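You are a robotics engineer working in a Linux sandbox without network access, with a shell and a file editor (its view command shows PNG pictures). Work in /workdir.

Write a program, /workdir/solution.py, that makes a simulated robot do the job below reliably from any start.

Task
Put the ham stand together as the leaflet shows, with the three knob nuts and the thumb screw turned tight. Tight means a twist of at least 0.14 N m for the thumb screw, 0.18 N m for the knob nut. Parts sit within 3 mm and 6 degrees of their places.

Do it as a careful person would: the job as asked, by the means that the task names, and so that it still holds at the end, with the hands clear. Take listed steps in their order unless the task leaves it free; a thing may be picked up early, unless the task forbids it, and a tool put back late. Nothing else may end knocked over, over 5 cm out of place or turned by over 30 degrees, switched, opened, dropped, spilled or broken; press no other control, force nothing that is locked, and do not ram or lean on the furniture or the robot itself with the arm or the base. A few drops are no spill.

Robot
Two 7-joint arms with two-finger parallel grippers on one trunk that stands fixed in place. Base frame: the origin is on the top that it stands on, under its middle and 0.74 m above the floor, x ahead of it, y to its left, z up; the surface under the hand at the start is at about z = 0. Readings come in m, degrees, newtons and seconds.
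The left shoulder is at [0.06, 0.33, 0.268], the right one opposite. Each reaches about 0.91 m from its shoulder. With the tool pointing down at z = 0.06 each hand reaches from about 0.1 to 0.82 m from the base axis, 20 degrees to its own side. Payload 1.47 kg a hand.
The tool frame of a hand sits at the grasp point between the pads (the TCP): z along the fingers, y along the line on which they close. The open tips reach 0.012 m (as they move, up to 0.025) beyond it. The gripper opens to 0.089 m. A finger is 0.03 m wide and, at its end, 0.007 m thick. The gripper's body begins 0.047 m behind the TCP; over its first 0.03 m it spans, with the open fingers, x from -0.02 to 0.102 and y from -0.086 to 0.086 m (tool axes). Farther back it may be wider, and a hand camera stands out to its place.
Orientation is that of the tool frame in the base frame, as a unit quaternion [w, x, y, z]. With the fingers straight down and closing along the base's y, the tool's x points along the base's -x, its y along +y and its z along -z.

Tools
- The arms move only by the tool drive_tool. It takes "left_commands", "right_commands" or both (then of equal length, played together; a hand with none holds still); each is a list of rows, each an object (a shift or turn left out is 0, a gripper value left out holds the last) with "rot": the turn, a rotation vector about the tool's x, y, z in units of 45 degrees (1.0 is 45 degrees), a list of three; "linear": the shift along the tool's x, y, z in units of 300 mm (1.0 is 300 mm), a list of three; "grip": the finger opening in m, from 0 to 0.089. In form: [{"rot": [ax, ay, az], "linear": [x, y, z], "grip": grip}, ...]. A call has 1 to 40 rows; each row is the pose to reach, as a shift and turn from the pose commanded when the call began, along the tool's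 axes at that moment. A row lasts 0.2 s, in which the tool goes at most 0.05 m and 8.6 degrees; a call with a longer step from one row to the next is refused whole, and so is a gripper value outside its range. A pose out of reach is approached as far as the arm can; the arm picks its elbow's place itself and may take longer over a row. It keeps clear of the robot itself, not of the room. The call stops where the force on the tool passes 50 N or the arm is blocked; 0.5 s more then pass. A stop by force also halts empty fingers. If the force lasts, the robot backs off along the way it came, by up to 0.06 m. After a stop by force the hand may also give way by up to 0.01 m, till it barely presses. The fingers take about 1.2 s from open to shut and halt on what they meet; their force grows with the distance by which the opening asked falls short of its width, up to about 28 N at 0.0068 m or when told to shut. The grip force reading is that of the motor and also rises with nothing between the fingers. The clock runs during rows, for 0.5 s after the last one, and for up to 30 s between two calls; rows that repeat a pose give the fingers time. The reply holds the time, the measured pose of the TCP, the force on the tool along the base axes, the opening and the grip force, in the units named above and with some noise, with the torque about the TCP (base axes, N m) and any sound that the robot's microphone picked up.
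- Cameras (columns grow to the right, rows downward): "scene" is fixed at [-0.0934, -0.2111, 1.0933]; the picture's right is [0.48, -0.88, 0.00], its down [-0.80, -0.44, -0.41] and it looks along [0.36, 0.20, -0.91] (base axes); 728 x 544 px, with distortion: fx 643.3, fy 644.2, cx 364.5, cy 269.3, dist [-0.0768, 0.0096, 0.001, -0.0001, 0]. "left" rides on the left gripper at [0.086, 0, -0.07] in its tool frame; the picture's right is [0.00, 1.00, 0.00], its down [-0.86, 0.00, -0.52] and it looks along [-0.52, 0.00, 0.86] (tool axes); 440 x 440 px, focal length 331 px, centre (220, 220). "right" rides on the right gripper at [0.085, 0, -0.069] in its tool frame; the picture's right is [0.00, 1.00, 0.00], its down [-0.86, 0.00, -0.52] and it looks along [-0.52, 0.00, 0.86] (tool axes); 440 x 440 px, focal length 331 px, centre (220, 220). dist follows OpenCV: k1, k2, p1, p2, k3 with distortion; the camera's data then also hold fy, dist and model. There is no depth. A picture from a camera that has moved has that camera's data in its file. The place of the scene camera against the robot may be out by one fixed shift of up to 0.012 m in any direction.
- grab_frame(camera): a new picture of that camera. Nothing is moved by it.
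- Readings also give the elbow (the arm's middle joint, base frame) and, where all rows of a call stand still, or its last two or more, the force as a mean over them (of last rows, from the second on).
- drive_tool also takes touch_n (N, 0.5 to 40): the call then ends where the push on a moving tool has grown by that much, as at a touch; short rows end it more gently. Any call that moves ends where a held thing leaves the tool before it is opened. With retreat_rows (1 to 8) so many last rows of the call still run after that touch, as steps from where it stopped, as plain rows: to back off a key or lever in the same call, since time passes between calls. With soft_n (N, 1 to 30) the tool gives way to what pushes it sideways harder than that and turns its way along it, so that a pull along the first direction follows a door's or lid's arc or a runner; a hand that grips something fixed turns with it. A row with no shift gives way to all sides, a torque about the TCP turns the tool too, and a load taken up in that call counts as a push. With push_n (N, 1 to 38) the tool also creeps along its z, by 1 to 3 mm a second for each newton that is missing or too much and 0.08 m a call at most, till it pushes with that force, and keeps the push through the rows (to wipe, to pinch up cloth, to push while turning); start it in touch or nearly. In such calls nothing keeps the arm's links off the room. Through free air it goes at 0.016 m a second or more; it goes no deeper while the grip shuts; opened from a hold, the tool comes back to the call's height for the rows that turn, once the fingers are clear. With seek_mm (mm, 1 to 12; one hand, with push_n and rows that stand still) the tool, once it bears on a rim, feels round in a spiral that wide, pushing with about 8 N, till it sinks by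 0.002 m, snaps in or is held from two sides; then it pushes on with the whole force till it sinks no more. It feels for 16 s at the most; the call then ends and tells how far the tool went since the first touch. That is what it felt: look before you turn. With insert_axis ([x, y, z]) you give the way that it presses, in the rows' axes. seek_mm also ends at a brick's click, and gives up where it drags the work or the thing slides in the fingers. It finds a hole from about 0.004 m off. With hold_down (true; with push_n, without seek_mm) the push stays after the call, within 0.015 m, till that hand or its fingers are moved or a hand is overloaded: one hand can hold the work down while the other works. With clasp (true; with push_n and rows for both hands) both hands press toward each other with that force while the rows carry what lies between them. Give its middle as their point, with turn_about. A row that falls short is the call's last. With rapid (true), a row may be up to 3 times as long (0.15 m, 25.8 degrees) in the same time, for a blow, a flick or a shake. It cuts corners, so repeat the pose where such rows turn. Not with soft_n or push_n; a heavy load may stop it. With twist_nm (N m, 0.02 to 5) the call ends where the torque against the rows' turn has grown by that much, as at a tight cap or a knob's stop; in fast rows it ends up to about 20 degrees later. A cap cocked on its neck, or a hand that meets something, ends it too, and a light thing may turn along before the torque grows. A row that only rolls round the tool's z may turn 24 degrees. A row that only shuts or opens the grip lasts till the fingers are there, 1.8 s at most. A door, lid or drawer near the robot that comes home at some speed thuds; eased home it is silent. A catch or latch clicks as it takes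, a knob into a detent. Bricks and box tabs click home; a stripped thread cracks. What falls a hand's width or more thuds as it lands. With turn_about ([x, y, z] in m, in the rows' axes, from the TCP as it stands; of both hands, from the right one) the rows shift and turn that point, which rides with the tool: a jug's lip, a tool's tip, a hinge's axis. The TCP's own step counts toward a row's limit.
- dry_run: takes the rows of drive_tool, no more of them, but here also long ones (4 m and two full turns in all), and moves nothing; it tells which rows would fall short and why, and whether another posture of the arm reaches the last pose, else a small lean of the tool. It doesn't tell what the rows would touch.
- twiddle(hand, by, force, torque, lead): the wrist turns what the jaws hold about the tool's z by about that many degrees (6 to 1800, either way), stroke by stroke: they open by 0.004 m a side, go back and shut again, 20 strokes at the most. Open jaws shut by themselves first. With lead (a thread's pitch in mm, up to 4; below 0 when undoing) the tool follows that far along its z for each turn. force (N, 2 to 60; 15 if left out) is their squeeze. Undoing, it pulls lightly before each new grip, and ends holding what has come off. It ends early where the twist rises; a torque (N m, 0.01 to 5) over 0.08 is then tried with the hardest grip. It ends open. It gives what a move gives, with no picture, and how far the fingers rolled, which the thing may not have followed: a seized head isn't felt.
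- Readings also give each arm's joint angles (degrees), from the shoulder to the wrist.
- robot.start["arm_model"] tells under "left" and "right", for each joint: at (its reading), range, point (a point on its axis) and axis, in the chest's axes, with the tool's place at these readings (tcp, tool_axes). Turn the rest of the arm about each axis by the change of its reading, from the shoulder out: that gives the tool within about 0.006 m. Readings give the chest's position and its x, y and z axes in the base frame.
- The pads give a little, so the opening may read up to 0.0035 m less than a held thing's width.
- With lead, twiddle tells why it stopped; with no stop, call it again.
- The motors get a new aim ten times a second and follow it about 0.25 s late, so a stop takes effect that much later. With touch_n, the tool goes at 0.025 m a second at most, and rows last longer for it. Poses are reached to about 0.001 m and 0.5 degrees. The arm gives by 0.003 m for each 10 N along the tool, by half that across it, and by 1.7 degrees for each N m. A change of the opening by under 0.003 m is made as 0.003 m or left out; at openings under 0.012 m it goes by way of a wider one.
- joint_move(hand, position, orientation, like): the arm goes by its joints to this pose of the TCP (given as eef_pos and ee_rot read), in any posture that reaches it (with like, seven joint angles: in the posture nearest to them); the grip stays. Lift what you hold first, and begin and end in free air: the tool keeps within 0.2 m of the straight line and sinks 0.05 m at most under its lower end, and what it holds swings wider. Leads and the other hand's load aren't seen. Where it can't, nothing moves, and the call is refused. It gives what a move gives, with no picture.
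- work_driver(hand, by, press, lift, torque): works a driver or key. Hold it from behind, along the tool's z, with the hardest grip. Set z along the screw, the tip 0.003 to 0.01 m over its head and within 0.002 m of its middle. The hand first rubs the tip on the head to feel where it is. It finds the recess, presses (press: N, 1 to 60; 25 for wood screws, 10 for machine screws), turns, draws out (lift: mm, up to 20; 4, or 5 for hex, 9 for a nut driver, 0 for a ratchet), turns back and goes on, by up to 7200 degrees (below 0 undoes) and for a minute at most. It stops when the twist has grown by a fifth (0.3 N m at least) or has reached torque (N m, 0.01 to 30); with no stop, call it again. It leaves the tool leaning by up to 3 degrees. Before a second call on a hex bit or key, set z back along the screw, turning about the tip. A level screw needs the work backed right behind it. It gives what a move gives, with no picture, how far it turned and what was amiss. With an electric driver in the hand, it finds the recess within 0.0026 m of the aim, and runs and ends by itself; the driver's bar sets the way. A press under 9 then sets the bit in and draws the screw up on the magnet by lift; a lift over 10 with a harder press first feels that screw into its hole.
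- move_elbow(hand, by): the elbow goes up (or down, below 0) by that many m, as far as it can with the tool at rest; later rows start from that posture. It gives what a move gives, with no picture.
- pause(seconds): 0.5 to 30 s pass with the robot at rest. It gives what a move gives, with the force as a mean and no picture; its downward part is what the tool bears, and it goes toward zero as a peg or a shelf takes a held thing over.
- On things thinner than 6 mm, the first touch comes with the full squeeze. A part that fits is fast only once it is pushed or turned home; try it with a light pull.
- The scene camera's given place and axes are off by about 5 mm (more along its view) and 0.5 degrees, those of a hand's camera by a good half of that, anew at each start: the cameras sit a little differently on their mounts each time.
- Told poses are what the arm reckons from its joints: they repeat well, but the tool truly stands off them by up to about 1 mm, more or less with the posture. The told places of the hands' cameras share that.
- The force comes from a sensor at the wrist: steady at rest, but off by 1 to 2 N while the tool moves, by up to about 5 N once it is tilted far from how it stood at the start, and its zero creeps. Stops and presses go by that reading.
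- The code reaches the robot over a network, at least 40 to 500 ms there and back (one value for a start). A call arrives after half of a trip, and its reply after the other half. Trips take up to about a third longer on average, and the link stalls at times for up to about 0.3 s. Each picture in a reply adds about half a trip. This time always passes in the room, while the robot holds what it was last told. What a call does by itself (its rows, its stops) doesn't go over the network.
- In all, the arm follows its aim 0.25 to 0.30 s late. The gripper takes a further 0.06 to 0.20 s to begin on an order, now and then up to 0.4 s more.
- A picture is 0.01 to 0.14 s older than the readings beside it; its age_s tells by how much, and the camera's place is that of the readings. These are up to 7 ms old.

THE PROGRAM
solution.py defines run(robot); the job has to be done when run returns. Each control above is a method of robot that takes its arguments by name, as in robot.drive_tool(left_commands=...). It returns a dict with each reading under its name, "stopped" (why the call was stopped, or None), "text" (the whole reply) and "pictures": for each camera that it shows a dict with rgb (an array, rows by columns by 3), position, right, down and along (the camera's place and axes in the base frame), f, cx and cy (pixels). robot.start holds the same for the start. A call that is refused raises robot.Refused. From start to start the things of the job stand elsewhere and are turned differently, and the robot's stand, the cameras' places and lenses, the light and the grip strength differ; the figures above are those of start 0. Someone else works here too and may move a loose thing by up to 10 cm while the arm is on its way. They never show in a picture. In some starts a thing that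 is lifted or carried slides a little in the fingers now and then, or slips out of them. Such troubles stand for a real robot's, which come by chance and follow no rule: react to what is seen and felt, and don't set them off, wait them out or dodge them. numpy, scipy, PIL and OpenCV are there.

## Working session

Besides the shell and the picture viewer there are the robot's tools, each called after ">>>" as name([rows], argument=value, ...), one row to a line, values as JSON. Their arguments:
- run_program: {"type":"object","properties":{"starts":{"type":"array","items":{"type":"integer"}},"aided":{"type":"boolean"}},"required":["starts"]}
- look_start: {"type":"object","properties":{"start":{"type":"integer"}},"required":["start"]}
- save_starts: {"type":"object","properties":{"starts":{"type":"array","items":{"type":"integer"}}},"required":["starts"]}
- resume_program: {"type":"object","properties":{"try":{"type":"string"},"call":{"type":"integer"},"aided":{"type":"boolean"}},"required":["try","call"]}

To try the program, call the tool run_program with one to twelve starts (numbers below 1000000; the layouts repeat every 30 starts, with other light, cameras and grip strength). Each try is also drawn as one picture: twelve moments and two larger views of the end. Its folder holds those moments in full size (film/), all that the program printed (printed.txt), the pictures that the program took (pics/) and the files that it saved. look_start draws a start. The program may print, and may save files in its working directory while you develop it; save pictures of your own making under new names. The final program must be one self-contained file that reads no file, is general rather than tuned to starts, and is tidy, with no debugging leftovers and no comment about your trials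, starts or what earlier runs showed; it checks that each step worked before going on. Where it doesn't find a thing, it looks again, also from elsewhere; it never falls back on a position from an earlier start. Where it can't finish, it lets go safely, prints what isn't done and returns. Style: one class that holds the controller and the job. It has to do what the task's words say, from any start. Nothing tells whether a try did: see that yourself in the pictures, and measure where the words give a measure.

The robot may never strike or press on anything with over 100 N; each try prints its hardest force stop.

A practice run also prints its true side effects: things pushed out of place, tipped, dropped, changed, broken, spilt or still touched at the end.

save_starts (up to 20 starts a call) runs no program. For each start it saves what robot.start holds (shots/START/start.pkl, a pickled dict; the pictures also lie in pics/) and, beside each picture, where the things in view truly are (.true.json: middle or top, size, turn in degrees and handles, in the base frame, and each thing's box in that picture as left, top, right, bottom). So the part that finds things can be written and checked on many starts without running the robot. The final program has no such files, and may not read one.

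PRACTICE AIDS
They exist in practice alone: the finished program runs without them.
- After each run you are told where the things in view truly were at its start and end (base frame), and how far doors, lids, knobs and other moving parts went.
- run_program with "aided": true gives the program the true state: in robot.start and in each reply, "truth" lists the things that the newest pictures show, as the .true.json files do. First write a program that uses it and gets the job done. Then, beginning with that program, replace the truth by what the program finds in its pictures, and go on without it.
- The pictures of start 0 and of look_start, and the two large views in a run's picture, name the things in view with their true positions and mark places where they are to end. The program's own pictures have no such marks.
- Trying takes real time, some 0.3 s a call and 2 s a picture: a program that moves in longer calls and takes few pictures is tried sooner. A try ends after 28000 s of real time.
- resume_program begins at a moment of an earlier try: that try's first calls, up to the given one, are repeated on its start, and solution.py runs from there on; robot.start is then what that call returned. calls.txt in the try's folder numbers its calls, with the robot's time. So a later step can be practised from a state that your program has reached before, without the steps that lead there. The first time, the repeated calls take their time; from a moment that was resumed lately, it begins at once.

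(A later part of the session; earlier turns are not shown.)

>>> run_program(starts=[125,126,129,130,134,137,138,139,141,144,145,147], aided=true)

```text
start 125: the program ran to its end; ended at 19 s after 7 calls; force stops 0; side effects: none; picture: runs/019_start125/film.png
truly, at the start (base frame, m): ham stand board middle [0.279, 0.218, 0.029], turned -87.0 degrees; column middle [0.07, 0.584, 0.043], turned -74.0 degrees; square arm middle [0.205, 0.575, 0.067], turned -90.0 degrees; hoop middle [0.29, 0.575, 0.063], turned -90.0 degrees; cradle block middle [0.037, -0.16, 0.01], turned -106.0 degrees; swivel cradle middle [0.344, -0.237, 0.031], turned 60.0 degrees; drip dish middle [0.476, -0.149, 0.012], turned 139.0 degrees; knob nut middle [0.439, 0.054, 0.01], turned 71.0 degrees; knob nut middle [0.371, 0.446, 0.01], turned -76.0 degrees; knob nut middle [0.45, 0.219, 0.01], turned 78.0 degrees; thumb screw middle [0.099, -0.043, 0.019], turned 75.0 degrees; leaflet middle [0.615, 0.146, 0.133], turned -91.0 degrees
truly, at the end (base frame, m): ham stand board middle [0.279, 0.218, 0.029], turned -87.0 degrees; square arm middle [0.205, 0.575, 0.067], turned -90.0 degrees; hoop middle [0.29, 0.575, 0.063], turned -90.0 degrees; cradle block middle [0.037, -0.16, 0.01], turned -106.0 degrees; swivel cradle middle [0.344, -0.237, 0.031], turned 60.0 degrees; drip dish middle [0.476, -0.149, 0.012], turned 139.0 degrees; knob nut middle [0.439, 0.054, 0.01], turned 71.0 degrees; knob nut middle [0.371, 0.446, 0.01], turned -76.0 degrees; knob nut middle [0.45, 0.219, 0.01], turned 78.0 degrees; thumb screw middle [0.099, -0.043, 0.019], turned 75.0 degrees
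n survey
    super().survey()
    ~~~~~~~~~~~~~~^^
  File "solution.py", line 1074, in survey
    views.append(self.look())
                 ~~~~~~~~~^^
  File "solution.py", line 1645, in look
    s.views[v.n]=dict(hand=s.hand,told=v.told,tool=v.tool,focal=v.focal,centre=v.centre,error=v.camera.error,table=v.camera.table,width=v.width,held=[(r.kind,r.pose) for r in v.riders[1:]],truth=v.truth)
                                                                                                                   ^^^^^^^^^^^^^^
AttributeError: 'types.SimpleNamespace' object has no attribute 'table'

start 126: the program ran to its end; ended at 19 s after 7 calls; force stops 0; side effects: none; picture: runs/019_start126/film.png
truly, at the start (base frame, m): ham stand board middle [0.261, 0.279, 0.029], turned -91.0 degrees; column middle [0.439, 0.484, 0.043], turned -1.0 degrees; square arm middle [0.255, 0.625, 0.067], turned -90.0 degrees; hoop middle [0.34, 0.625, 0.063], turned -90.0 degrees; cradle block middle [0.41, -0.031, 0.01], turned -28.0 degrees; swivel cradle middle [0.06, 0.128, 0.031], turned -29.0 degrees; drip dish middle [0.117, -0.099, 0.012], turned 155.0 degrees; knob nut middle [0.412, 0.337, 0.01], turned -25.0 degrees; knob nut middle [0.397, 0.175, 0.01], turned -29.0 degrees; knob nut middle [0.404, 0.101, 0.01], turned 69.0 degrees; thumb screw middle [0.231, -0.053, 0.019], turned -178.0 degrees; leaflet middle [0.641, 0.297, 0.133], turned -89.0 degrees
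truly, at the end (base frame, m): ham stand board middle [0.261, 0.279, 0.029], turned -91.0 degrees; column middle [0.439, 0.484, 0.043], turned -1.0 degrees; square arm middle [0.255, 0.625, 0.067], turned -90.0 degrees; hoop middle [0.34, 0.625, 0.063], turned -90.0 degrees; cradle block middle [0.41, -0.031, 0.01], turned -28.0 degrees; swivel cradle middle [0.06, 0.128, 0.031], turned -29.0 degrees; drip dish middle [0.117, -0.099, 0.012], turned 155.0 degrees; knob nut middle [0.412, 0.337, 0.01], turned -25.0 degrees; knob nut middle [0.397, 0.175, 0.01], turned -29.0 degrees; knob nut middle [0.404, 0.101, 0.01], turned 69.0 degrees; thumb screw middle [0.231, -0.053, 0.019], turned -178.0 degrees
n survey
    super().survey()
    ~~~~~~~~~~~~~~^^
  File "solution.py", line 1074, in survey
    views.append(self.look())
                 ~~~~~~~~~^^
  File "solution.py", line 1645, in look
    s.views[v.n]=dict(hand=s.hand,told=v.told,tool=v.tool,focal=v.focal,centre=v.centre,error=v.camera.error,table=v.camera.table,width=v.width,held=[(r.kind,r.pose) for r in v.riders[1:]],truth=v.truth)
                                                                                                                   ^^^^^^^^^^^^^^
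AttributeError: 'types.SimpleNamespace' object has no attribute 'table'

start 129: the program ran to its end; ended at 19 s after 7 calls; force stops 0; side effects: none; picture: runs/019_start129/film.png
truly, at the start (base frame, m): ham stand board middle [0.278, 0.17, 0.029], turned -90.0 degrees; column middle [0.472, 0.442, 0.043], turned 129.0 degrees; square arm middle [0.255, 0.525, 0.067], turned -90.0 degrees; hoop middle [0.34, 0.525, 0.063], turned -90.0 degrees; cradle block middle [0.208, -0.159, 0.01], turned 179.0 degrees; swivel cradle middle [0.44, -0.248, 0.031], turned 113.0 degrees; drip dish middle [0.458, -0.081, 0.012], turned 161.0 degrees; knob nut middle [0.126, 0.152, 0.01], turned 79.0 degrees; knob nut middle [0.451, 0.166, 0.01], turned -171.0 degrees; knob nut middle [0.444, 0.06, 0.01], turned 162.0 degrees; thumb screw middle [0.104, -0.038, 0.019], turned -78.0 degrees; leaflet middle [0.65, 0.103, 0.133], turned -87.0 degrees
truly, at the end (base frame, m): ham stand board middle [0.278, 0.17, 0.029], turned -90.0 degrees; column middle [0.472, 0.442, 0.043], turned 129.0 degrees; square arm middle [0.255, 0.525, 0.067], turned -90.0 degrees; hoop middle [0.34, 0.525, 0.063], turned -90.0 degrees; cradle block middle [0.208, -0.159, 0.01], turned 179.0 degrees; swivel cradle middle [0.44, -0.248, 0.031], turned 113.0 degrees; drip dish middle [0.458, -0.081, 0.012], turned 161.0 degrees; knob nut middle [0.126, 0.152, 0.01], turned 79.0 degrees; knob nut middle [0.451, 0.166, 0.01], turned -171.0 degrees; knob nut middle [0.444, 0.06, 0.01], turned 162.0 degrees; thumb screw middle [0.104, -0.038, 0.019], turned -78.0 degrees
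n survey
    super().survey()
    ~~~~~~~~~~~~~~^^
  File "solution.py", line 1074, in survey
    views.append(self.look())
                 ~~~~~~~~~^^
  File "solution.py", line 1645, in look
    s.views[v.n]=dict(hand=s.hand,told=v.told,tool=v.tool,focal=v.focal,centre=v.centre,error=v.camera.error,table=v.camera.table,width=v.width,held=[(r.kind,r.pose) for r in v.riders[1:]],truth=v.truth)
                                                                                                                   ^^^^^^^^^^^^^^
AttributeError: 'types.SimpleNamespace' object has no attribute 'table'

start 130: the program ran to its end; ended at 18 s after 7 calls; force stops 0; side effects: none; picture: runs/019_start130/film.png
truly, at the start (base frame, m): ham stand board middle [0.29, 0.052, 0.029], turned -90.0 degrees; column middle [0.506, 0.308, 0.043], turned -121.0 degrees; square arm middle [0.255, 0.425, 0.067], turned -90.0 degrees; hoop middle [0.34, 0.425, 0.063], turned -90.0 degrees; cradle block middle [0.122, -0.17, 0.01], turned -91.0 degrees; swivel cradle middle [0.355, -0.335, 0.037], turned -90.0 degrees; drip dish middle [0.379, -0.214, 0.012], turned -2.0 degrees; knob nut middle [0.479, -0.043, 0.01], turned -61.0 degrees; knob nut middle [0.471, 0.148, 0.01], turned 75.0 degrees; knob nut middle [0.477, -0.265, 0.01], turned -66.0 degrees; thumb screw middle [0.213, -0.44, 0.019], turned -140.0 degrees; leaflet middle [0.66, -0.011, 0.133], turned -90.0 degrees
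truly, at the end (base frame, m): ham stand board middle [0.29, 0.052, 0.029], turned -90.0 degrees; column middle [0.506, 0.308, 0.043], turned -121.0 degrees; square arm middle [0.255, 0.425, 0.067], turned -90.0 degrees; cradle block middle [0.122, -0.17, 0.01], turned -91.0 degrees; swivel cradle middle [0.355, -0.335, 0.037], turned -90.0 degrees; drip dish middle [0.379, -0.214, 0.012], turned -2.0 degrees; knob nut middle [0.479, -0.043, 0.01], turned -61.0 degrees; knob nut middle [0.471, 0.148, 0.01], turned 75.0 degrees; knob nut middle [0.477, -0.265, 0.01], turned -66.0 degrees; thumb screw middle [0.213, -0.44, 0.019], turned -140.0 degrees
n survey
    super().survey()
    ~~~~~~~~~~~~~~^^
  File "solution.py", line 1074, in survey
    views.append(self.look())
                 ~~~~~~~~~^^
  File "solution.py", line 1645, in look
    s.views[v.n]=dict(hand=s.hand,told=v.told,tool=v.tool,focal=v.focal,centre=v.centre,error=v.camera.error,table=v.camera.table,width=v.width,held=[(r.kind,r.pose) for r in v.riders[1:]],truth=v.truth)
                                                                                                                   ^^^^^^^^^^^^^^
AttributeError: 'types.SimpleNamespace' object has no attribute 'table'

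start 134: the program ran to its end; ended at 18 s after 7 calls; force stops 0; side effects: none; picture: runs/019_start134/film.png
truly, at the start (base frame, m): ham stand board middle [0.26, -0.088, 0.029], turned 0.0 degrees; column middle [0.271, 0.44, 0.043], turned 110.0 degrees; square arm middle [0.255, 0.325, 0.067], turned -90.0 degrees; hoop middle [0.34, 0.325, 0.063], turned -90.0 degrees; cradle block middle [0.303, -0.275, 0.01], turned 11.0 degrees; swivel cradle middle [0.44, -0.43, 0.031], turned 168.0 degrees; drip dish middle [0.427, -0.285, 0.012], turned 1.0 degrees; knob nut middle [0.441, 0.209, 0.01], turned -48.0 degrees; knob nut middle [0.382, 0.101, 0.01], turned 13.0 degrees; thumb screw middle [0.263, -0.38, 0.019], turned -19.0 degrees; leaflet middle [0.619, -0.083, 0.133], turned -85.0 degrees
truly, at the end (base frame, m): ham stand board middle [0.26, -0.088, 0.029], turned 0.0 degrees; column middle [0.271, 0.44, 0.043], turned 110.0 degrees; square arm middle [0.255, 0.325, 0.067], turned -90.0 degrees; hoop middle [0.34, 0.325, 0.063], turned -90.0 degrees; cradle block middle [0.303, -0.275, 0.01], turned 11.0 degrees; swivel cradle middle [0.44, -0.43, 0.031], turned 168.0 degrees; drip dish middle [0.427, -0.285, 0.012], turned 1.0 degrees; knob nut middle [0.441, 0.209, 0.01], turned -48.0 degrees; knob nut middle [0.212, 0.138, 0.01], turned -87.0 degrees; knob nut middle [0.382, 0.101, 0.01], turned 13.0 degrees; thumb screw middle [0.263, -0.38, 0.019], turned -19.0 degrees
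n survey
    super().survey()
    ~~~~~~~~~~~~~~^^
  File "solution.py", line 1074, in survey
    views.append(self.look())
                 ~~~~~~~~~^^
  File "solution.py", line 1645, in look
    s.views[v.n]=dict(hand=s.hand,told=v.told,tool=v.tool,focal=v.focal,centre=v.centre,error=v.camera.error,table=v.camera.table,width=v.width,held=[(r.kind,r.pose) for r in v.riders[1:]],truth=v.truth)
                                                                                                                   ^^^^^^^^^^^^^^
AttributeError: 'types.SimpleNamespace' object has no attribute 'table'

start 137: the program ran to its end; ended at 19 s after 7 calls; force stops 0; side effects: none; picture: runs/019_start137/film.png
truly, at the start (base frame, m): ham stand board middle [0.295, -0.05, 0.029], turned -90.0 degrees; column middle [0.393, 0.226, 0.043], turned 133.0 degrees; square arm middle [0.255, 0.325, 0.067], turned -90.0 degrees; hoop middle [0.34, 0.325, 0.063], turned -90.0 degrees; cradle block middle [0.244, -0.333, 0.01], turned -141.0 degrees; swivel cradle middle [0.363, -0.493, 0.031], turned -168.0 degrees; drip dish middle [0.44, -0.268, 0.012], turned -174.0 degrees; knob nut middle [0.138, 0.175, 0.01], turned -52.0 degrees; knob nut middle [0.145, -0.072, 0.01], turned -8.0 degrees; knob nut middle [0.614, -0.271, 0.01], turned 89.0 degrees; thumb screw middle [0.287, -0.571, 0.019], turned -7.0 degrees; leaflet middle [0.589, 0.057, 0.133], turned -92.0 degrees
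truly, at the end (base frame, m): ham stand board middle [0.295, -0.05, 0.029], turned -90.0 degrees; column middle [0.393, 0.226, 0.043], turned 133.0 degrees; square arm middle [0.255, 0.325, 0.067], turned -90.0 degrees; hoop middle [0.34, 0.325, 0.063], turned -90.0 degrees; cradle block middle [0.244, -0.333, 0.01], turned -141.0 degrees; swivel cradle middle [0.363, -0.493, 0.031], turned -168.0 degrees; drip dish middle [0.44, -0.268, 0.012], turned -174.0 degrees; knob nut middle [0.138, 0.175, 0.01], turned -52.0 degrees; knob nut middle [0.145, -0.072, 0.01], turned -8.0 degrees; knob nut middle [0.614, -0.271, 0.01], turned 89.0 degrees; thumb screw middle [0.287, -0.571, 0.019], turned -7.0 degrees
n survey
    super().survey()
    ~~~~~~~~~~~~~~^^
  File "solution.py", line 1074, in survey
    views.append(self.look())
                 ~~~~~~~~~^^
  File "solution.py", line 1645, in look
    s.views[v.n]=dict(hand=s.hand,told=v.told,tool=v.tool,focal=v.focal,centre=v.centre,error=v.camera.error,table=v.camera.table,width=v.width,held=[(r.kind,r.pose) for r in v.riders[1:]],truth=v.truth)
                                                                                                                   ^^^^^^^^^^^^^^
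AttributeError: 'types.SimpleNamespace' object has no attribute 'table'

start 138: the program ran to its end; ended at 17 s after 7 calls; force stops 0; side effects: none; picture: runs/019_start138/film.png
truly, at the start (base frame, m): ham stand board middle [0.275, 0.19, 0.029], turned -83.0 degrees; column middle [0.206, 0.473, 0.043], turned -73.0 degrees; square arm middle [0.205, 0.575, 0.067], turned -90.0 degrees; hoop middle [0.29, 0.575, 0.063], turned -90.0 degrees; cradle block middle [0.213, -0.07, 0.01], turned -169.0 degrees; swivel cradle middle [0.03, -0.138, 0.031], turned 120.0 degrees; drip dish middle [0.383, -0.085, 0.012], turned -116.0 degrees; knob nut middle [0.342, 0.451, 0.01], turned -78.0 degrees; knob nut middle [0.444, 0.244, 0.01], turned 19.0 degrees; knob nut middle [0.087, 0.186, 0.01], turned -9.0 degrees; thumb screw middle [0.017, 0.095, 0.019], turned -25.0 degrees; leaflet middle [0.602, 0.167, 0.133], turned -86.0 degrees
truly, at the end (base frame, m): ham stand board middle [0.275, 0.19, 0.029], turned -83.0 degrees; column middle [0.206, 0.473, 0.043], turned -73.0 degrees; hoop middle [0.29, 0.575, 0.063], turned -90.0 degrees; cradle block middle [0.213, -0.07, 0.01], turned -169.0 degrees; swivel cradle middle [0.03, -0.138, 0.031], turned 120.0 degrees; drip dish middle [0.383, -0.085, 0.012], turned -116.0 degrees; knob nut middle [0.444, 0.244, 0.01], turned 19.0 degrees; knob nut middle [0.087, 0.186, 0.01], turned -9.0 degrees; thumb screw middle [0.017, 0.095, 0.019], turned -25.0 degrees
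n survey
    super().survey()
    ~~~~~~~~~~~~~~^^
  File "solution.py", line 1074, in survey
    views.append(self.look())
                 ~~~~~~~~~^^
  File "solution.py", line 1645, in look
    s.views[v.n]=dict(hand=s.hand,told=v.told,tool=v.tool,focal=v.focal,centre=v.centre,error=v.camera.error,table=v.camera.table,width=v.width,held=[(r.kind,r.pose) for r in v.riders[1:]],truth=v.truth)
                                                                                                                   ^^^^^^^^^^^^^^
AttributeError: 'types.SimpleNamespace' object has no attribute 'table'

start 139: the program ran to its end; ended at 20 s after 8 calls; force stops 0; side effects: none; picture: runs/019_start139/film.png
truly, at the start (base frame, m): ham stand board middle [0.333, -0.042, 0.029], turned -90.0 degrees; column middle [0.331, 0.202, 0.043], turned 99.0 degrees; square arm middle [0.255, 0.325, 0.067], turned -90.0 degrees; hoop middle [0.34, 0.325, 0.063], turned -90.0 degrees; cradle block middle [0.154, -0.512, 0.01], turned -165.0 degrees; swivel cradle middle [0.334, -0.328, 0.031], turned 30.0 degrees; drip dish middle [0.464, -0.296, 0.012], turned 96.0 degrees; knob nut middle [0.479, 0.292, 0.01], turned -18.0 degrees; knob nut middle [0.213, -0.218, 0.01], turned -97.0 degrees; knob nut middle [0.465, 0.149, 0.01], turned -176.0 degrees; thumb screw middle [0.123, -0.21, 0.019], turned 71.0 degrees; leaflet middle [0.639, -0.021, 0.133], turned -90.0 degrees
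truly, at the end (base frame, m): ham stand board middle [0.333, -0.042, 0.029], turned -90.0 degrees; column middle [0.331, 0.202, 0.043], turned 99.0 degrees; square arm middle [0.255, 0.325, 0.067], turned -90.0 degrees; cradle block middle [0.154, -0.512, 0.01], turned -165.0 degrees; swivel cradle middle [0.334, -0.328, 0.031], turned 30.0 degrees; drip dish middle [0.464, -0.296, 0.012], turned 96.0 degrees; knob nut middle [0.479, 0.292, 0.01], turned -18.0 degrees; knob nut middle [0.213, -0.218, 0.01], turned -97.0 degrees; knob nut middle [0.465, 0.149, 0.01], turned -176.0 degrees; thumb screw middle [0.123, -0.21, 0.019], turned 71.0 degrees
n survey
    super().survey()
    ~~~~~~~~~~~~~~^^
  File "solution.py", line 1074, in survey
    views.append(self.look())
                 ~~~~~~~~~^^
  File "solution.py", line 1645, in look
    s.views[v.n]=dict(hand=s.hand,told=v.told,tool=v.tool,focal=v.focal,centre=v.centre,error=v.camera.error,table=v.camera.table,width=v.width,held=[(r.kind,r.pose) for r in v.riders[1:]],truth=v.truth)
                                                                                                                   ^^^^^^^^^^^^^^
AttributeError: 'types.SimpleNamespace' object has no attribute 'table'

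start 141: the program ran to its end; ended at 20 s after 8 calls; force stops 0; side effects: none; picture: runs/019_start141/film.png
truly, at the start (base frame, m): ham stand board middle [0.295, 0.05, 0.029], turned -90.0 degrees; column middle [0.26, 0.326, 0.043], turned -104.0 degrees; square arm middle [0.255, 0.425, 0.067], turned -90.0 degrees; hoop middle [0.34, 0.425, 0.063], turned -90.0 degrees; cradle block middle [0.332, -0.194, 0.01], turned -3.0 degrees; drip dish middle [0.6, -0.229, 0.012], turned -139.0 degrees; knob nut middle [0.371, 0.536, 0.01], turned -147.0 degrees; knob nut middle [0.152, 0.069, 0.01], turned -134.0 degrees; knob nut middle [0.417, 0.104, 0.01], turned 89.0 degrees; thumb screw middle [0.095, -0.108, 0.019], turned 7.0 degrees; leaflet middle [0.584, 0.119, 0.133], turned -100.0 degrees
truly, at the end (base frame, m): ham stand board middle [0.295, 0.05, 0.029], turned -90.0 degrees; column middle [0.26, 0.326, 0.043], turned -104.0 degrees; square arm middle [0.255, 0.425, 0.067], turned -90.0 degrees; hoop middle [0.34, 0.425, 0.063], turned -90.0 degrees; cradle block middle [0.332, -0.194, 0.01], turned -3.0 degrees; swivel cradle middle [0.329, -0.472, 0.031], turned -105.0 degrees; drip dish middle [0.6, -0.229, 0.012], turned -139.0 degrees; knob nut middle [0.371, 0.536, 0.01], turned -147.0 degrees; knob nut middle [0.152, 0.069, 0.01], turned -134.0 degrees; knob nut middle [0.417, 0.104, 0.01], turned 89.0 degrees; thumb screw middle [0.095, -0.108, 0.019], turned 7.0 degrees
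n survey
    super().survey()
    ~~~~~~~~~~~~~~^^
  File "solution.py", line 1074, in survey
    views.append(self.look())
                 ~~~~~~~~~^^
  File "solution.py", line 1645, in look
    s.views[v.n]=dict(hand=s.hand,told=v.told,tool=v.tool,focal=v.focal,centre=v.centre,error=v.camera.error,table=v.camera.table,width=v.width,held=[(r.kind,r.pose) for r in v.riders[1:]],truth=v.truth)
                                                                                                                   ^^^^^^^^^^^^^^
AttributeError: 'types.SimpleNamespace' object has no attribute 'table'

start 144: the program ran to its end; ended at 18 s after 7 calls; force stops 0; side effects: none; picture: runs/019_start144/film.png
truly, at the start (base frame, m): ham stand board middle [0.295, 0.05, 0.029], turned -90.0 degrees; column middle [0.257, 0.331, 0.043], turned -119.0 degrees; square arm middle [0.255, 0.425, 0.067], turned -90.0 degrees; hoop middle [0.34, 0.425, 0.063], turned -90.0 degrees; cradle block middle [0.236, -0.23, 0.01], turned 172.0 degrees; swivel cradle middle [0.35, -0.401, 0.021], turned -149.0 degrees; drip dish middle [0.498, -0.275, 0.012], turned 115.0 degrees; knob nut middle [0.447, 0.207, 0.01], turned -52.0 degrees; knob nut middle [0.147, 0.005, 0.01], turned 147.0 degrees; thumb screw middle [0.435, -0.158, 0.019], turned -104.0 degrees; leaflet middle [0.639, 0.028, 0.133], turned -93.0 degrees
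truly, at the end (base frame, m): ham stand board middle [0.295, 0.05, 0.029], turned -90.0 degrees; column middle [0.257, 0.331, 0.043], turned -119.0 degrees; square arm middle [0.255, 0.425, 0.067], turned -90.0 degrees; hoop middle [0.34, 0.425, 0.063], turned -90.0 degrees; cradle block middle [0.236, -0.23, 0.01], turned 172.0 degrees; swivel cradle middle [0.35, -0.401, 0.021], turned -149.0 degrees; drip dish middle [0.498, -0.275, 0.012], turned 115.0 degrees; knob nut middle [0.289, 0.494, 0.01], turned -45.0 degrees; knob nut middle [0.447, 0.207, 0.01], turned -52.0 degrees; knob nut middle [0.147, 0.005, 0.01], turned 147.0 degrees; thumb screw middle [0.435, -0.158, 0.019], turned -104.0 degrees
n survey
    super().survey()
    ~~~~~~~~~~~~~~^^
  File "solution.py", line 1074, in survey
    views.append(self.look())
                 ~~~~~~~~~^^
  File "solution.py", line 1645, in look
    s.views[v.n]=dict(hand=s.hand,told=v.told,tool=v.tool,focal=v.focal,centre=v.centre,error=v.camera.error,table=v.camera.table,width=v.width,held=[(r.kind,r.pose) for r in v.riders[1:]],truth=v.truth)
                                                                                                                   ^^^^^^^^^^^^^^
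AttributeError: 'types.SimpleNamespace' object has no attribute 'table'

start 145: the program ran to its end; ended at 18 s after 7 calls; force stops 0; side effects: none; picture: runs/019_start145/film.png
truly, at the start (base frame, m): ham stand board middle [0.258, 0.272, 0.029], turned -81.0 degrees; column middle [0.17, 0.54, 0.043], turned 96.0 degrees; square arm middle [0.255, 0.625, 0.067], turned -90.0 degrees; hoop middle [0.34, 0.625, 0.063], turned -90.0 degrees; cradle block middle [0.213, -0.033, 0.01], turned -10.0 degrees; swivel cradle middle [0.293, -0.187, 0.031], turned 18.0 degrees; drip dish middle [0.517, -0.101, 0.012], turned 174.0 degrees; knob nut middle [0.435, 0.434, 0.01], turned 16.0 degrees; knob nut middle [0.429, 0.1, 0.01], turned 41.0 degrees; knob nut middle [0.472, 0.167, 0.01], turned -142.0 degrees; thumb screw middle [0.105, -0.124, 0.019], turned -140.0 degrees; leaflet middle [0.637, 0.265, 0.133], turned -92.0 degrees
truly, at the end (base frame, m): ham stand board middle [0.258, 0.272, 0.029], turned -81.0 degrees; column middle [0.17, 0.54, 0.043], turned 96.0 degrees; square arm middle [0.255, 0.625, 0.067], turned -90.0 degrees; hoop middle [0.34, 0.625, 0.063], turned -90.0 degrees; cradle block middle [0.213, -0.033, 0.01], turned -10.0 degrees; swivel cradle middle [0.293, -0.187, 0.031], turned 18.0 degrees; drip dish middle [0.517, -0.101, 0.012], turned 174.0 degrees; knob nut middle [0.435, 0.434, 0.01], turned 16.0 degrees; knob nut middle [0.429, 0.1, 0.01], turned 41.0 degrees; knob nut middle [0.472, 0.167, 0.01], turned -142.0 degrees; thumb screw middle [0.105, -0.124, 0.019], turned -140.0 degrees
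n survey
    super().survey()
    ~~~~~~~~~~~~~~^^
  File "solution.py", line 1074, in survey
    views.append(self.look())
                 ~~~~~~~~~^^
  File "solution.py", line 1645, in look
    s.views[v.n]=dict(hand=s.hand,told=v.told,tool=v.tool,focal=v.focal,centre=v.centre,error=v.camera.error,table=v.camera.table,width=v.width,held=[(r.kind,r.pose) for r in v.riders[1:]],truth=v.truth)
                                                                                                                   ^^^^^^^^^^^^^^
AttributeError: 'types.SimpleNamespace' object has no attribute 'table'

start 147: the program ran to its end; ended at 18 s after 8 calls; force stops 0; side effects: none; picture: runs/019_start147/film.png
truly, at the start (base frame, m): ham stand board middle [0.245, 0.2, 0.029], turned -90.0 degrees; column middle [0.417, 0.456, 0.043], turned 97.0 degrees; square arm middle [0.205, 0.575, 0.067], turned -90.0 degrees; hoop middle [0.29, 0.575, 0.063], turned -90.0 degrees; cradle block middle [0.198, -0.104, 0.01], turned -13.0 degrees; swivel cradle middle [0.284, -0.256, 0.031], turned 18.0 degrees; drip dish middle [0.43, 0.077, 0.012], turned -179.0 degrees; knob nut middle [0.077, 0.236, 0.01], turned -95.0 degrees; knob nut middle [0.457, 0.205, 0.01], turned 159.0 degrees; knob nut middle [0.331, -0.063, 0.01], turned -90.0 degrees; thumb screw middle [0.078, -0.212, 0.019], turned -14.0 degrees; leaflet middle [0.597, 0.168, 0.133], turned -88.0 degrees
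truly, at the end (base frame, m): ham stand board middle [0.245, 0.2, 0.029], turned -90.0 degrees; column middle [0.417, 0.456, 0.043], turned 97.0 degrees; square arm middle [0.205, 0.575, 0.067], turned -90.0 degrees; hoop middle [0.29, 0.575, 0.063], turned -90.0 degrees; cradle block middle [0.198, -0.104, 0.01], turned -13.0 degrees; swivel cradle middle [0.284, -0.256, 0.031], turned 18.0 degrees; drip dish middle [0.43, 0.077, 0.012], turned -179.0 degrees; knob nut middle [0.077, 0.236, 0.01], turned -95.0 degrees; knob nut middle [0.457, 0.205, 0.01], turned 159.0 degrees; knob nut middle [0.331, -0.063, 0.01], turned -90.0 degrees; thumb screw middle [0.078, -0.212, 0.019], turned -14.0 degrees
n survey
    super().survey()
    ~~~~~~~~~~~~~~^^
  File "solution.py", line 1074, in survey
    views.append(self.look())
                 ~~~~~~~~~^^
  File "solution.py", line 1645, in look
    s.views[v.n]=dict(hand=s.hand,told=v.told,tool=v.tool,focal=v.focal,centre=v.centre,error=v.camera.error,table=v.camera.table,width=v.width,held=[(r.kind,r.pose) for r in v.riders[1:]],truth=v.truth)
                                                                                                                   ^^^^^^^^^^^^^^
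AttributeError: 'types.SimpleNamespace' object has no attribute 'table'
```

```bash
cd /workdir; ls; wc -l src/*.py dev/*.py; cat dev/build.sh; cat dev/debug.py; cat dev/stress.py
```

```text
dev
pics
runs
shots
solution.py
src
start0
tmp
    85 src/a_geometry.py
   200 src/b_shapes.py
   366 src/c_vision.py
   208 src/d_arms.py
   748 src/e_job.py
    19 dev/a1.py
    15 dev/a2.py
    86 dev/base.py
    30 dev/c1.py
    12 dev/c2.py
    21 dev/c3.py
     9 dev/c4.py
    13 dev/c5.py
    25 dev/c6.py
    31 dev/cal.py
     9 dev/cn.py
    42 dev/data.py
    91 dev/debug.py
    18 dev/e1.py
    37 dev/e2.py
    33 dev/e3.py
    20 dev/e4.py
    17 dev/e5.py
    30 dev/e6.py
    25 dev/e7.py
     9 dev/ed.py
    62 dev/fake.py
    29 dev/fv.py
    11 dev/k1.py
    23 dev/kin.py
    38 dev/m1.py
    54 dev/m2.py
    10 dev/m3.py
    16 dev/map.py
    90 dev/meas.py
    22 dev/ov.py
     9 dev/p1.py
     7 dev/p2.py
    12 dev/p3.py
    12 dev/r1.py
    15 dev/r2.py
    17 dev/sheet.py
    11 dev/sl.py
    12 dev/sm.py
    43 dev/stress.py
    21 dev/t1.py
    25 dev/t2.py
    13 dev/t3.py
    15 dev/t4.py
    26 dev/t5.py
     7 dev/v1.py
    35 dev/v2.py
    10 dev/v3.py
    27 dev/v4.py
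    41 dev/v5.py
     6 dev/v6.py
    14 dev/v7.py
    45 dev/x1.py
    31 dev/x2.py
  3008 total
#!/bin/bash
cd /workdir
python3 - "$@" <<'P'
import sys
t='\n\n'.join(open(f'/workdir/src/{n}.py').read().strip('\n')+'\n' for n in('a_geometry','b_shapes','c_vision','d_arms','e_job'))
for extra in sys.argv[1:]: t+=open(f'/workdir/dev/{extra}.py').read()
open('/workdir/solution.py','w').write(t); compile(t,'solution.py','exec'); print(len(t.splitlines()),'lines')
P


# ===== development logging =====
import pickle, time, traceback, sys
KINDS={'ham stand board':'board','column':'column','square arm':'arm','hoop':'hoop','cradle block':'block','swivel cradle':'cradle','drip dish':'dish','knob nut':'nut','thumb screw':'screw','leaflet':'leaflet'}
class Spy:
    def __init__(s,r): s._r=r; s.start=r.start; s.Refused=r.Refused; s.n=0; s.f=open('dbg.txt','w'); s.truth=[]; s.tw=[]; s.t0=time.time()
    def say(s,*a): print(*a,file=s.f,flush=True)
    def __getattr__(s,name):
        f=getattr(s._r,name)
        def g(**kw):
            s.n+=1
            try: o=f(**kw)
            except s.Refused as e: s.say(s.n,name,'REFUSED',e); raise
            if name=='grab_frame': s.truth=o.get('truth') or []; s.say(s.n,'pic',kw['camera']); return o
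            h=s.job.hand; who=[]; fr=sys._getframe()
            while fr:
                if fr.f_code.co_name in('feel','fingers','travel','move','park','strokes','tighten','straighten','vantage','set_in','grasp','release','put_down','make_room','screw_down','pick') and fr.f_code.co_name not in who: who.append(fr.f_code.co_name)
                fr=fr.f_back
            s.tw.append(o[h+'_torque'][2])
            if o['time_s']>CAP: raise TimeoutError('time cap')
            rows=kw.get(h+'_commands',[]); opt={k:(v if not isinstance(v,float) else round(v,2)) for k,v in kw.items() if k in('touch_n','push_n','seek_mm','twist_nm','soft_n')}
            extra={k:v for k,v in o.items() if not k.startswith(('left_','right_','chest','text','truth','pic','stopped','time_s')) and 'joints allow' not in k}
            s.say(s.n,f"{o['time_s']:.0f}s",name[:5],'<'.join(who[:2]),h[0],len(rows),opt or '',np.round(np.array(o[h+'_eef_pos'])*1000,1).tolist(),'y%.1f'%heading(Rotation.from_quat(np.roll(o[h+'_ee_rot'],-1)).as_matrix()),'F',o.get(h+'_mean force',o[h+'_contact_force']),'T',o[h+'_torque'],'w',o[h+'_width'],o[h+'_gripper_force'],'j',[round(a) for a in o[h+'_joint angles'][1:4]],(o['stopped'] or '').replace('; the commanded pose is now the measured one',''),extra or '')
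            return o
        return g
class Debug(HamStand):
    def __init__(s,r):
        super().__init__(Spy(r)); s.robot.job=s; s.say=s.robot.say; s.fits=[]; s.views={}
    def look(s):
        v=super().look(); v.n=s.robot.n; v.truth=s.robot.truth
        s.views[v.n]=dict(hand=s.hand,told=v.told,tool=v.tool,focal=v.focal,centre=v.centre,error=v.camera.error,table=v.camera.table,width=v.width,held=[(r.kind,r.pose) for r in v.riders[1:]],truth=v.truth)
        return v
    def find(s,thing):
        rec=dict(kind=thing.kind,prior=thing.pose,first=s.robot.n,others=[(t.kind,t.pose) for t in s.things(thing)],outline=s.outline,find=True); s.fits.append(rec); s.say('-- find',len(s.fits)-1,thing.kind,np.round(thing.pose[:3,3]*1000).tolist())
        try: super().find(thing)
        finally: rec['last']=s.robot.n
        rec['pose']=thing.pose; s.robot.truth=[t for n,v in s.views.items() if n>rec['first'] for t in v['truth']]
        s.say('   found',not thing.lost,np.round(moved(thing.pose,thing.shape.middle)*1000).tolist(),s.err(thing.kind,thing.pose))
    def err(s,kind,pose):
        sh=SHAPES[kind]; p=moved(pose,sh.corners); c=moved(pose,sh.middle)
        T=[t for t in s.robot.truth if KINDS.get(t['name'])==kind]
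        if not T: return ''
        t=min(T,key=lambda t:math.dist(t['centre'],c)); m=360/sh.turns
        return 'err %s yaw%.0f tilt %.0f/%s'%(np.round((c-t['centre'])*1000,1).tolist(),(heading(pose)-t['yaw']+m/2)%m-m/2,math.degrees(math.acos(min(1,pose[2,2]))),t['tilt'])
    def sighted(s,thing,views,unsure,wider,pivot=None):
        fs=[fitted(thing,views,s.things(),one,pivot) for one in(unsure,wider)]
        pose=super().sighted(thing,views,unsure,wider,pivot)
        d=lambda p:'%s %.1fd'%(np.round((moved(p,thing.shape.middle)-moved(thing.pose,thing.shape.middle))*1000,1).tolist(),apart(p,thing.pose)[1])
        s.say('   fit',len(s.fits),thing.kind,'held' if pivot is not None else '','%.2f/%.2f L%.0f'%(fs[0].support,fs[1].support,fs[0].length),*(['NONE'] if pose is None else [d(pose),s.err(thing.kind,pose)]))
        for v in views: s.views[v.n].update(error=v.camera.error,table=v.camera.table,held=[(r.kind,r.pose) for r in v.riders[1:]])
        s.fits.append(dict(kind=thing.kind,prior=thing.pose,pose=pose,views=[v.n for v in views],others=[(t.kind,t.pose) for t in s.things(thing)],unsure=unsure,wider=wider,pivot=pivot,truth=s.robot.truth,near=fs[0].pose,far=fs[1].pose))
        return pose
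    def take_stock(s,views):
        t=time.process_time(); ok=super().take_stock(views); s.robot.truth=[t for v in views for t in v.truth]
        s.say('STOCK',ok,'cpu %.1f'%(time.process_time()-t))
        for t in s.things()[3:]: s.say('   ',t.kind,np.round(t.pose[:3,3]*1000,1).tolist(),'%.0f'%heading(t.pose),'%.2f'%getattr(t,'support',0),s.err(t.kind,t.pose))
        return ok
    def advance(s,step):
        s.say('== STEP',step.name,'after call',s.robot.n)
        try: return super().advance(step)
        except RuntimeError as e: s.say('!! TROUBLE',e); raise
        finally: pickle.dump((s.views,s.fits),open('fits.pkl','wb'))
    def mount(s,step):
        if s.mounted and step.on not in s.mounted: return True
        ok=super().mount(step)
        if not ok:
            s.say('!!!! FAILED',step.name); print('FAILED',step.name)
            if s.held: s.put_back()
        return True
    def grasp(s,part,plan):
        s.say('-- grasp',part.kind,plan.hand,'lean %.0f > %.0f'%(lean(part.pose@plan.grip.pose),lean(plan.pose@plan.grip.pose)),'w',plan.grip.width); super().grasp(part,plan)
    def above(s,step):
        a=super().above(step); off=inverse(s.seat(step))@s.held.pose
        if getattr(s,'_n',0)!=s.robot.n: s._n=s.robot.n; s.say('   above',np.round(off[:3,3]*1000,1).tolist())
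        return a
    def sits(s,step,views,slack):
        m=super().sits(step,views,slack); off=inverse(s.seat(step))@s.mounted[step.name].pose; s.say('   misfit',step.name,np.round(off[:3,3]*1000,1).tolist(),'%.1f'%heading(off),m); return m
    def tighten(s,*a):
        s.robot.tw=[]; r=super().tighten(*a); s.say('   TW',r,s.robot.tw[3:]); return r
    def straighten(s,b):
        r=super().straighten(b); s.say('   STRAIGHT',r,'%.1f'%heading(inverse(s.mounted['board'].pose)@b.pose)); return r
_new_view=new_view
def new_view(picture,camera,position,width):
    v=_new_view(picture,camera,position,width); v.width=width; return v
def run(robot):
    job=Debug(robot)
    try: job.work()
    except Exception: job.say(traceback.format_exc()); print(traceback.format_exc()[-600:])
    job.say('END',job.state['time_s'],'wall',round(time.time()-job.robot.t0))
TRIES=8; CAP=1550


# ===== practice only: lets parts fall on purpose, and leaves the knobs loose =====
_Debug=Debug
class Debug(_Debug):
    def __init__(s,r):
        super().__init__(r); s.rng=np.random.default_rng(int(abs(sum(r.start['left_eef_pos'])*1e4+r.start['pictures']['left']['rgb'].sum())))
        s.drops={st.name:1 for st in STEPS}; s.drops.update({'second knob nut':0,'drip dish':2,'swivel cradle':2}); s.surveys=0
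    def screw_down(s,step):
        hand,arc=s.arc(step,s.seat(step),s.things(s.mounted[step.name])); s.say('   arc',hand,len(arc))
        if len(arc)<5: s.at_a_loss('no room to turn')
    def check(s,step,views,slack): return super().check(step,views,step.entry+.002 if step.twist else slack)
    def survey(s):
        if 'board' in s.mounted:
            s.say('!! NOT FOUND'); s.surveys+=1
            lost=[t for t in s.loose if t.lost]
            for t in lost:   # go on with the true place as an obstacle only
                s.loose=[o for o in s.loose if o is not t]
            raise GiveUp()
        super().survey()
    def mount(s,step):
        try: return super().mount(step)
        except GiveUp: s.say('!!!! FAILED',step.name); print('GAVE UP',step.name); return True
    def set_in(s,step,way):
        if not s.drops[step.name]: return super().set_in(step,way)
        s.drops[step.name]-=1; part=s.held
        goal=shift(z=step.entry+LIFT)@s.seats(step).poses[way]@part.grip.pose
        rows=route(s.arms[s.hand],s.tool(),goal,s.balls(),s.things()+s.parked(s.hand),0.0)
        if not rows: return super().set_in(step,way)
        fine=[p for pair in zip([s.tool(),*rows],rows) for p in between(*pair,1)]
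        bearers=[s.mounted['board']]+[t for t in s.fixtures if t.kind!='leaflet']
        over=[k for k,p in enumerate(fine) if k>0 and min(box_distance(t,moved(p@inverse(part.grip.pose),part.shape.middle)[None]*(1,1,0))[0] for t in bearers)<0.02]
        u=s.rng.random(); w=part.grip.width
        if u<.25 or not over:
            s.travel(goal)
            if u<.08: s.move(shift(z=.008-LIFT)@goal)
            rows=[s.tool()]; ops=[w+.004]; kind='hover'
        else:
            k=s.rng.choice(over); rows=(fine+[fine[-1]]*2)[:k+2]; ops=[None]*k+[w+.004]*2; kind='way %d/%d'%(k,len(fine))
        s.held=None; s.drive(rows,ops); s.fingers(max(0,w-SQUEEZE)); part.pose=s.tool()@inverse(part.grip.pose); part.lost=True
        s.say('-- DROP',part.kind,kind); raise RuntimeError('slipped (on purpose)')
class GiveUp(Exception): pass
TRIES=7; CAP=1200
```

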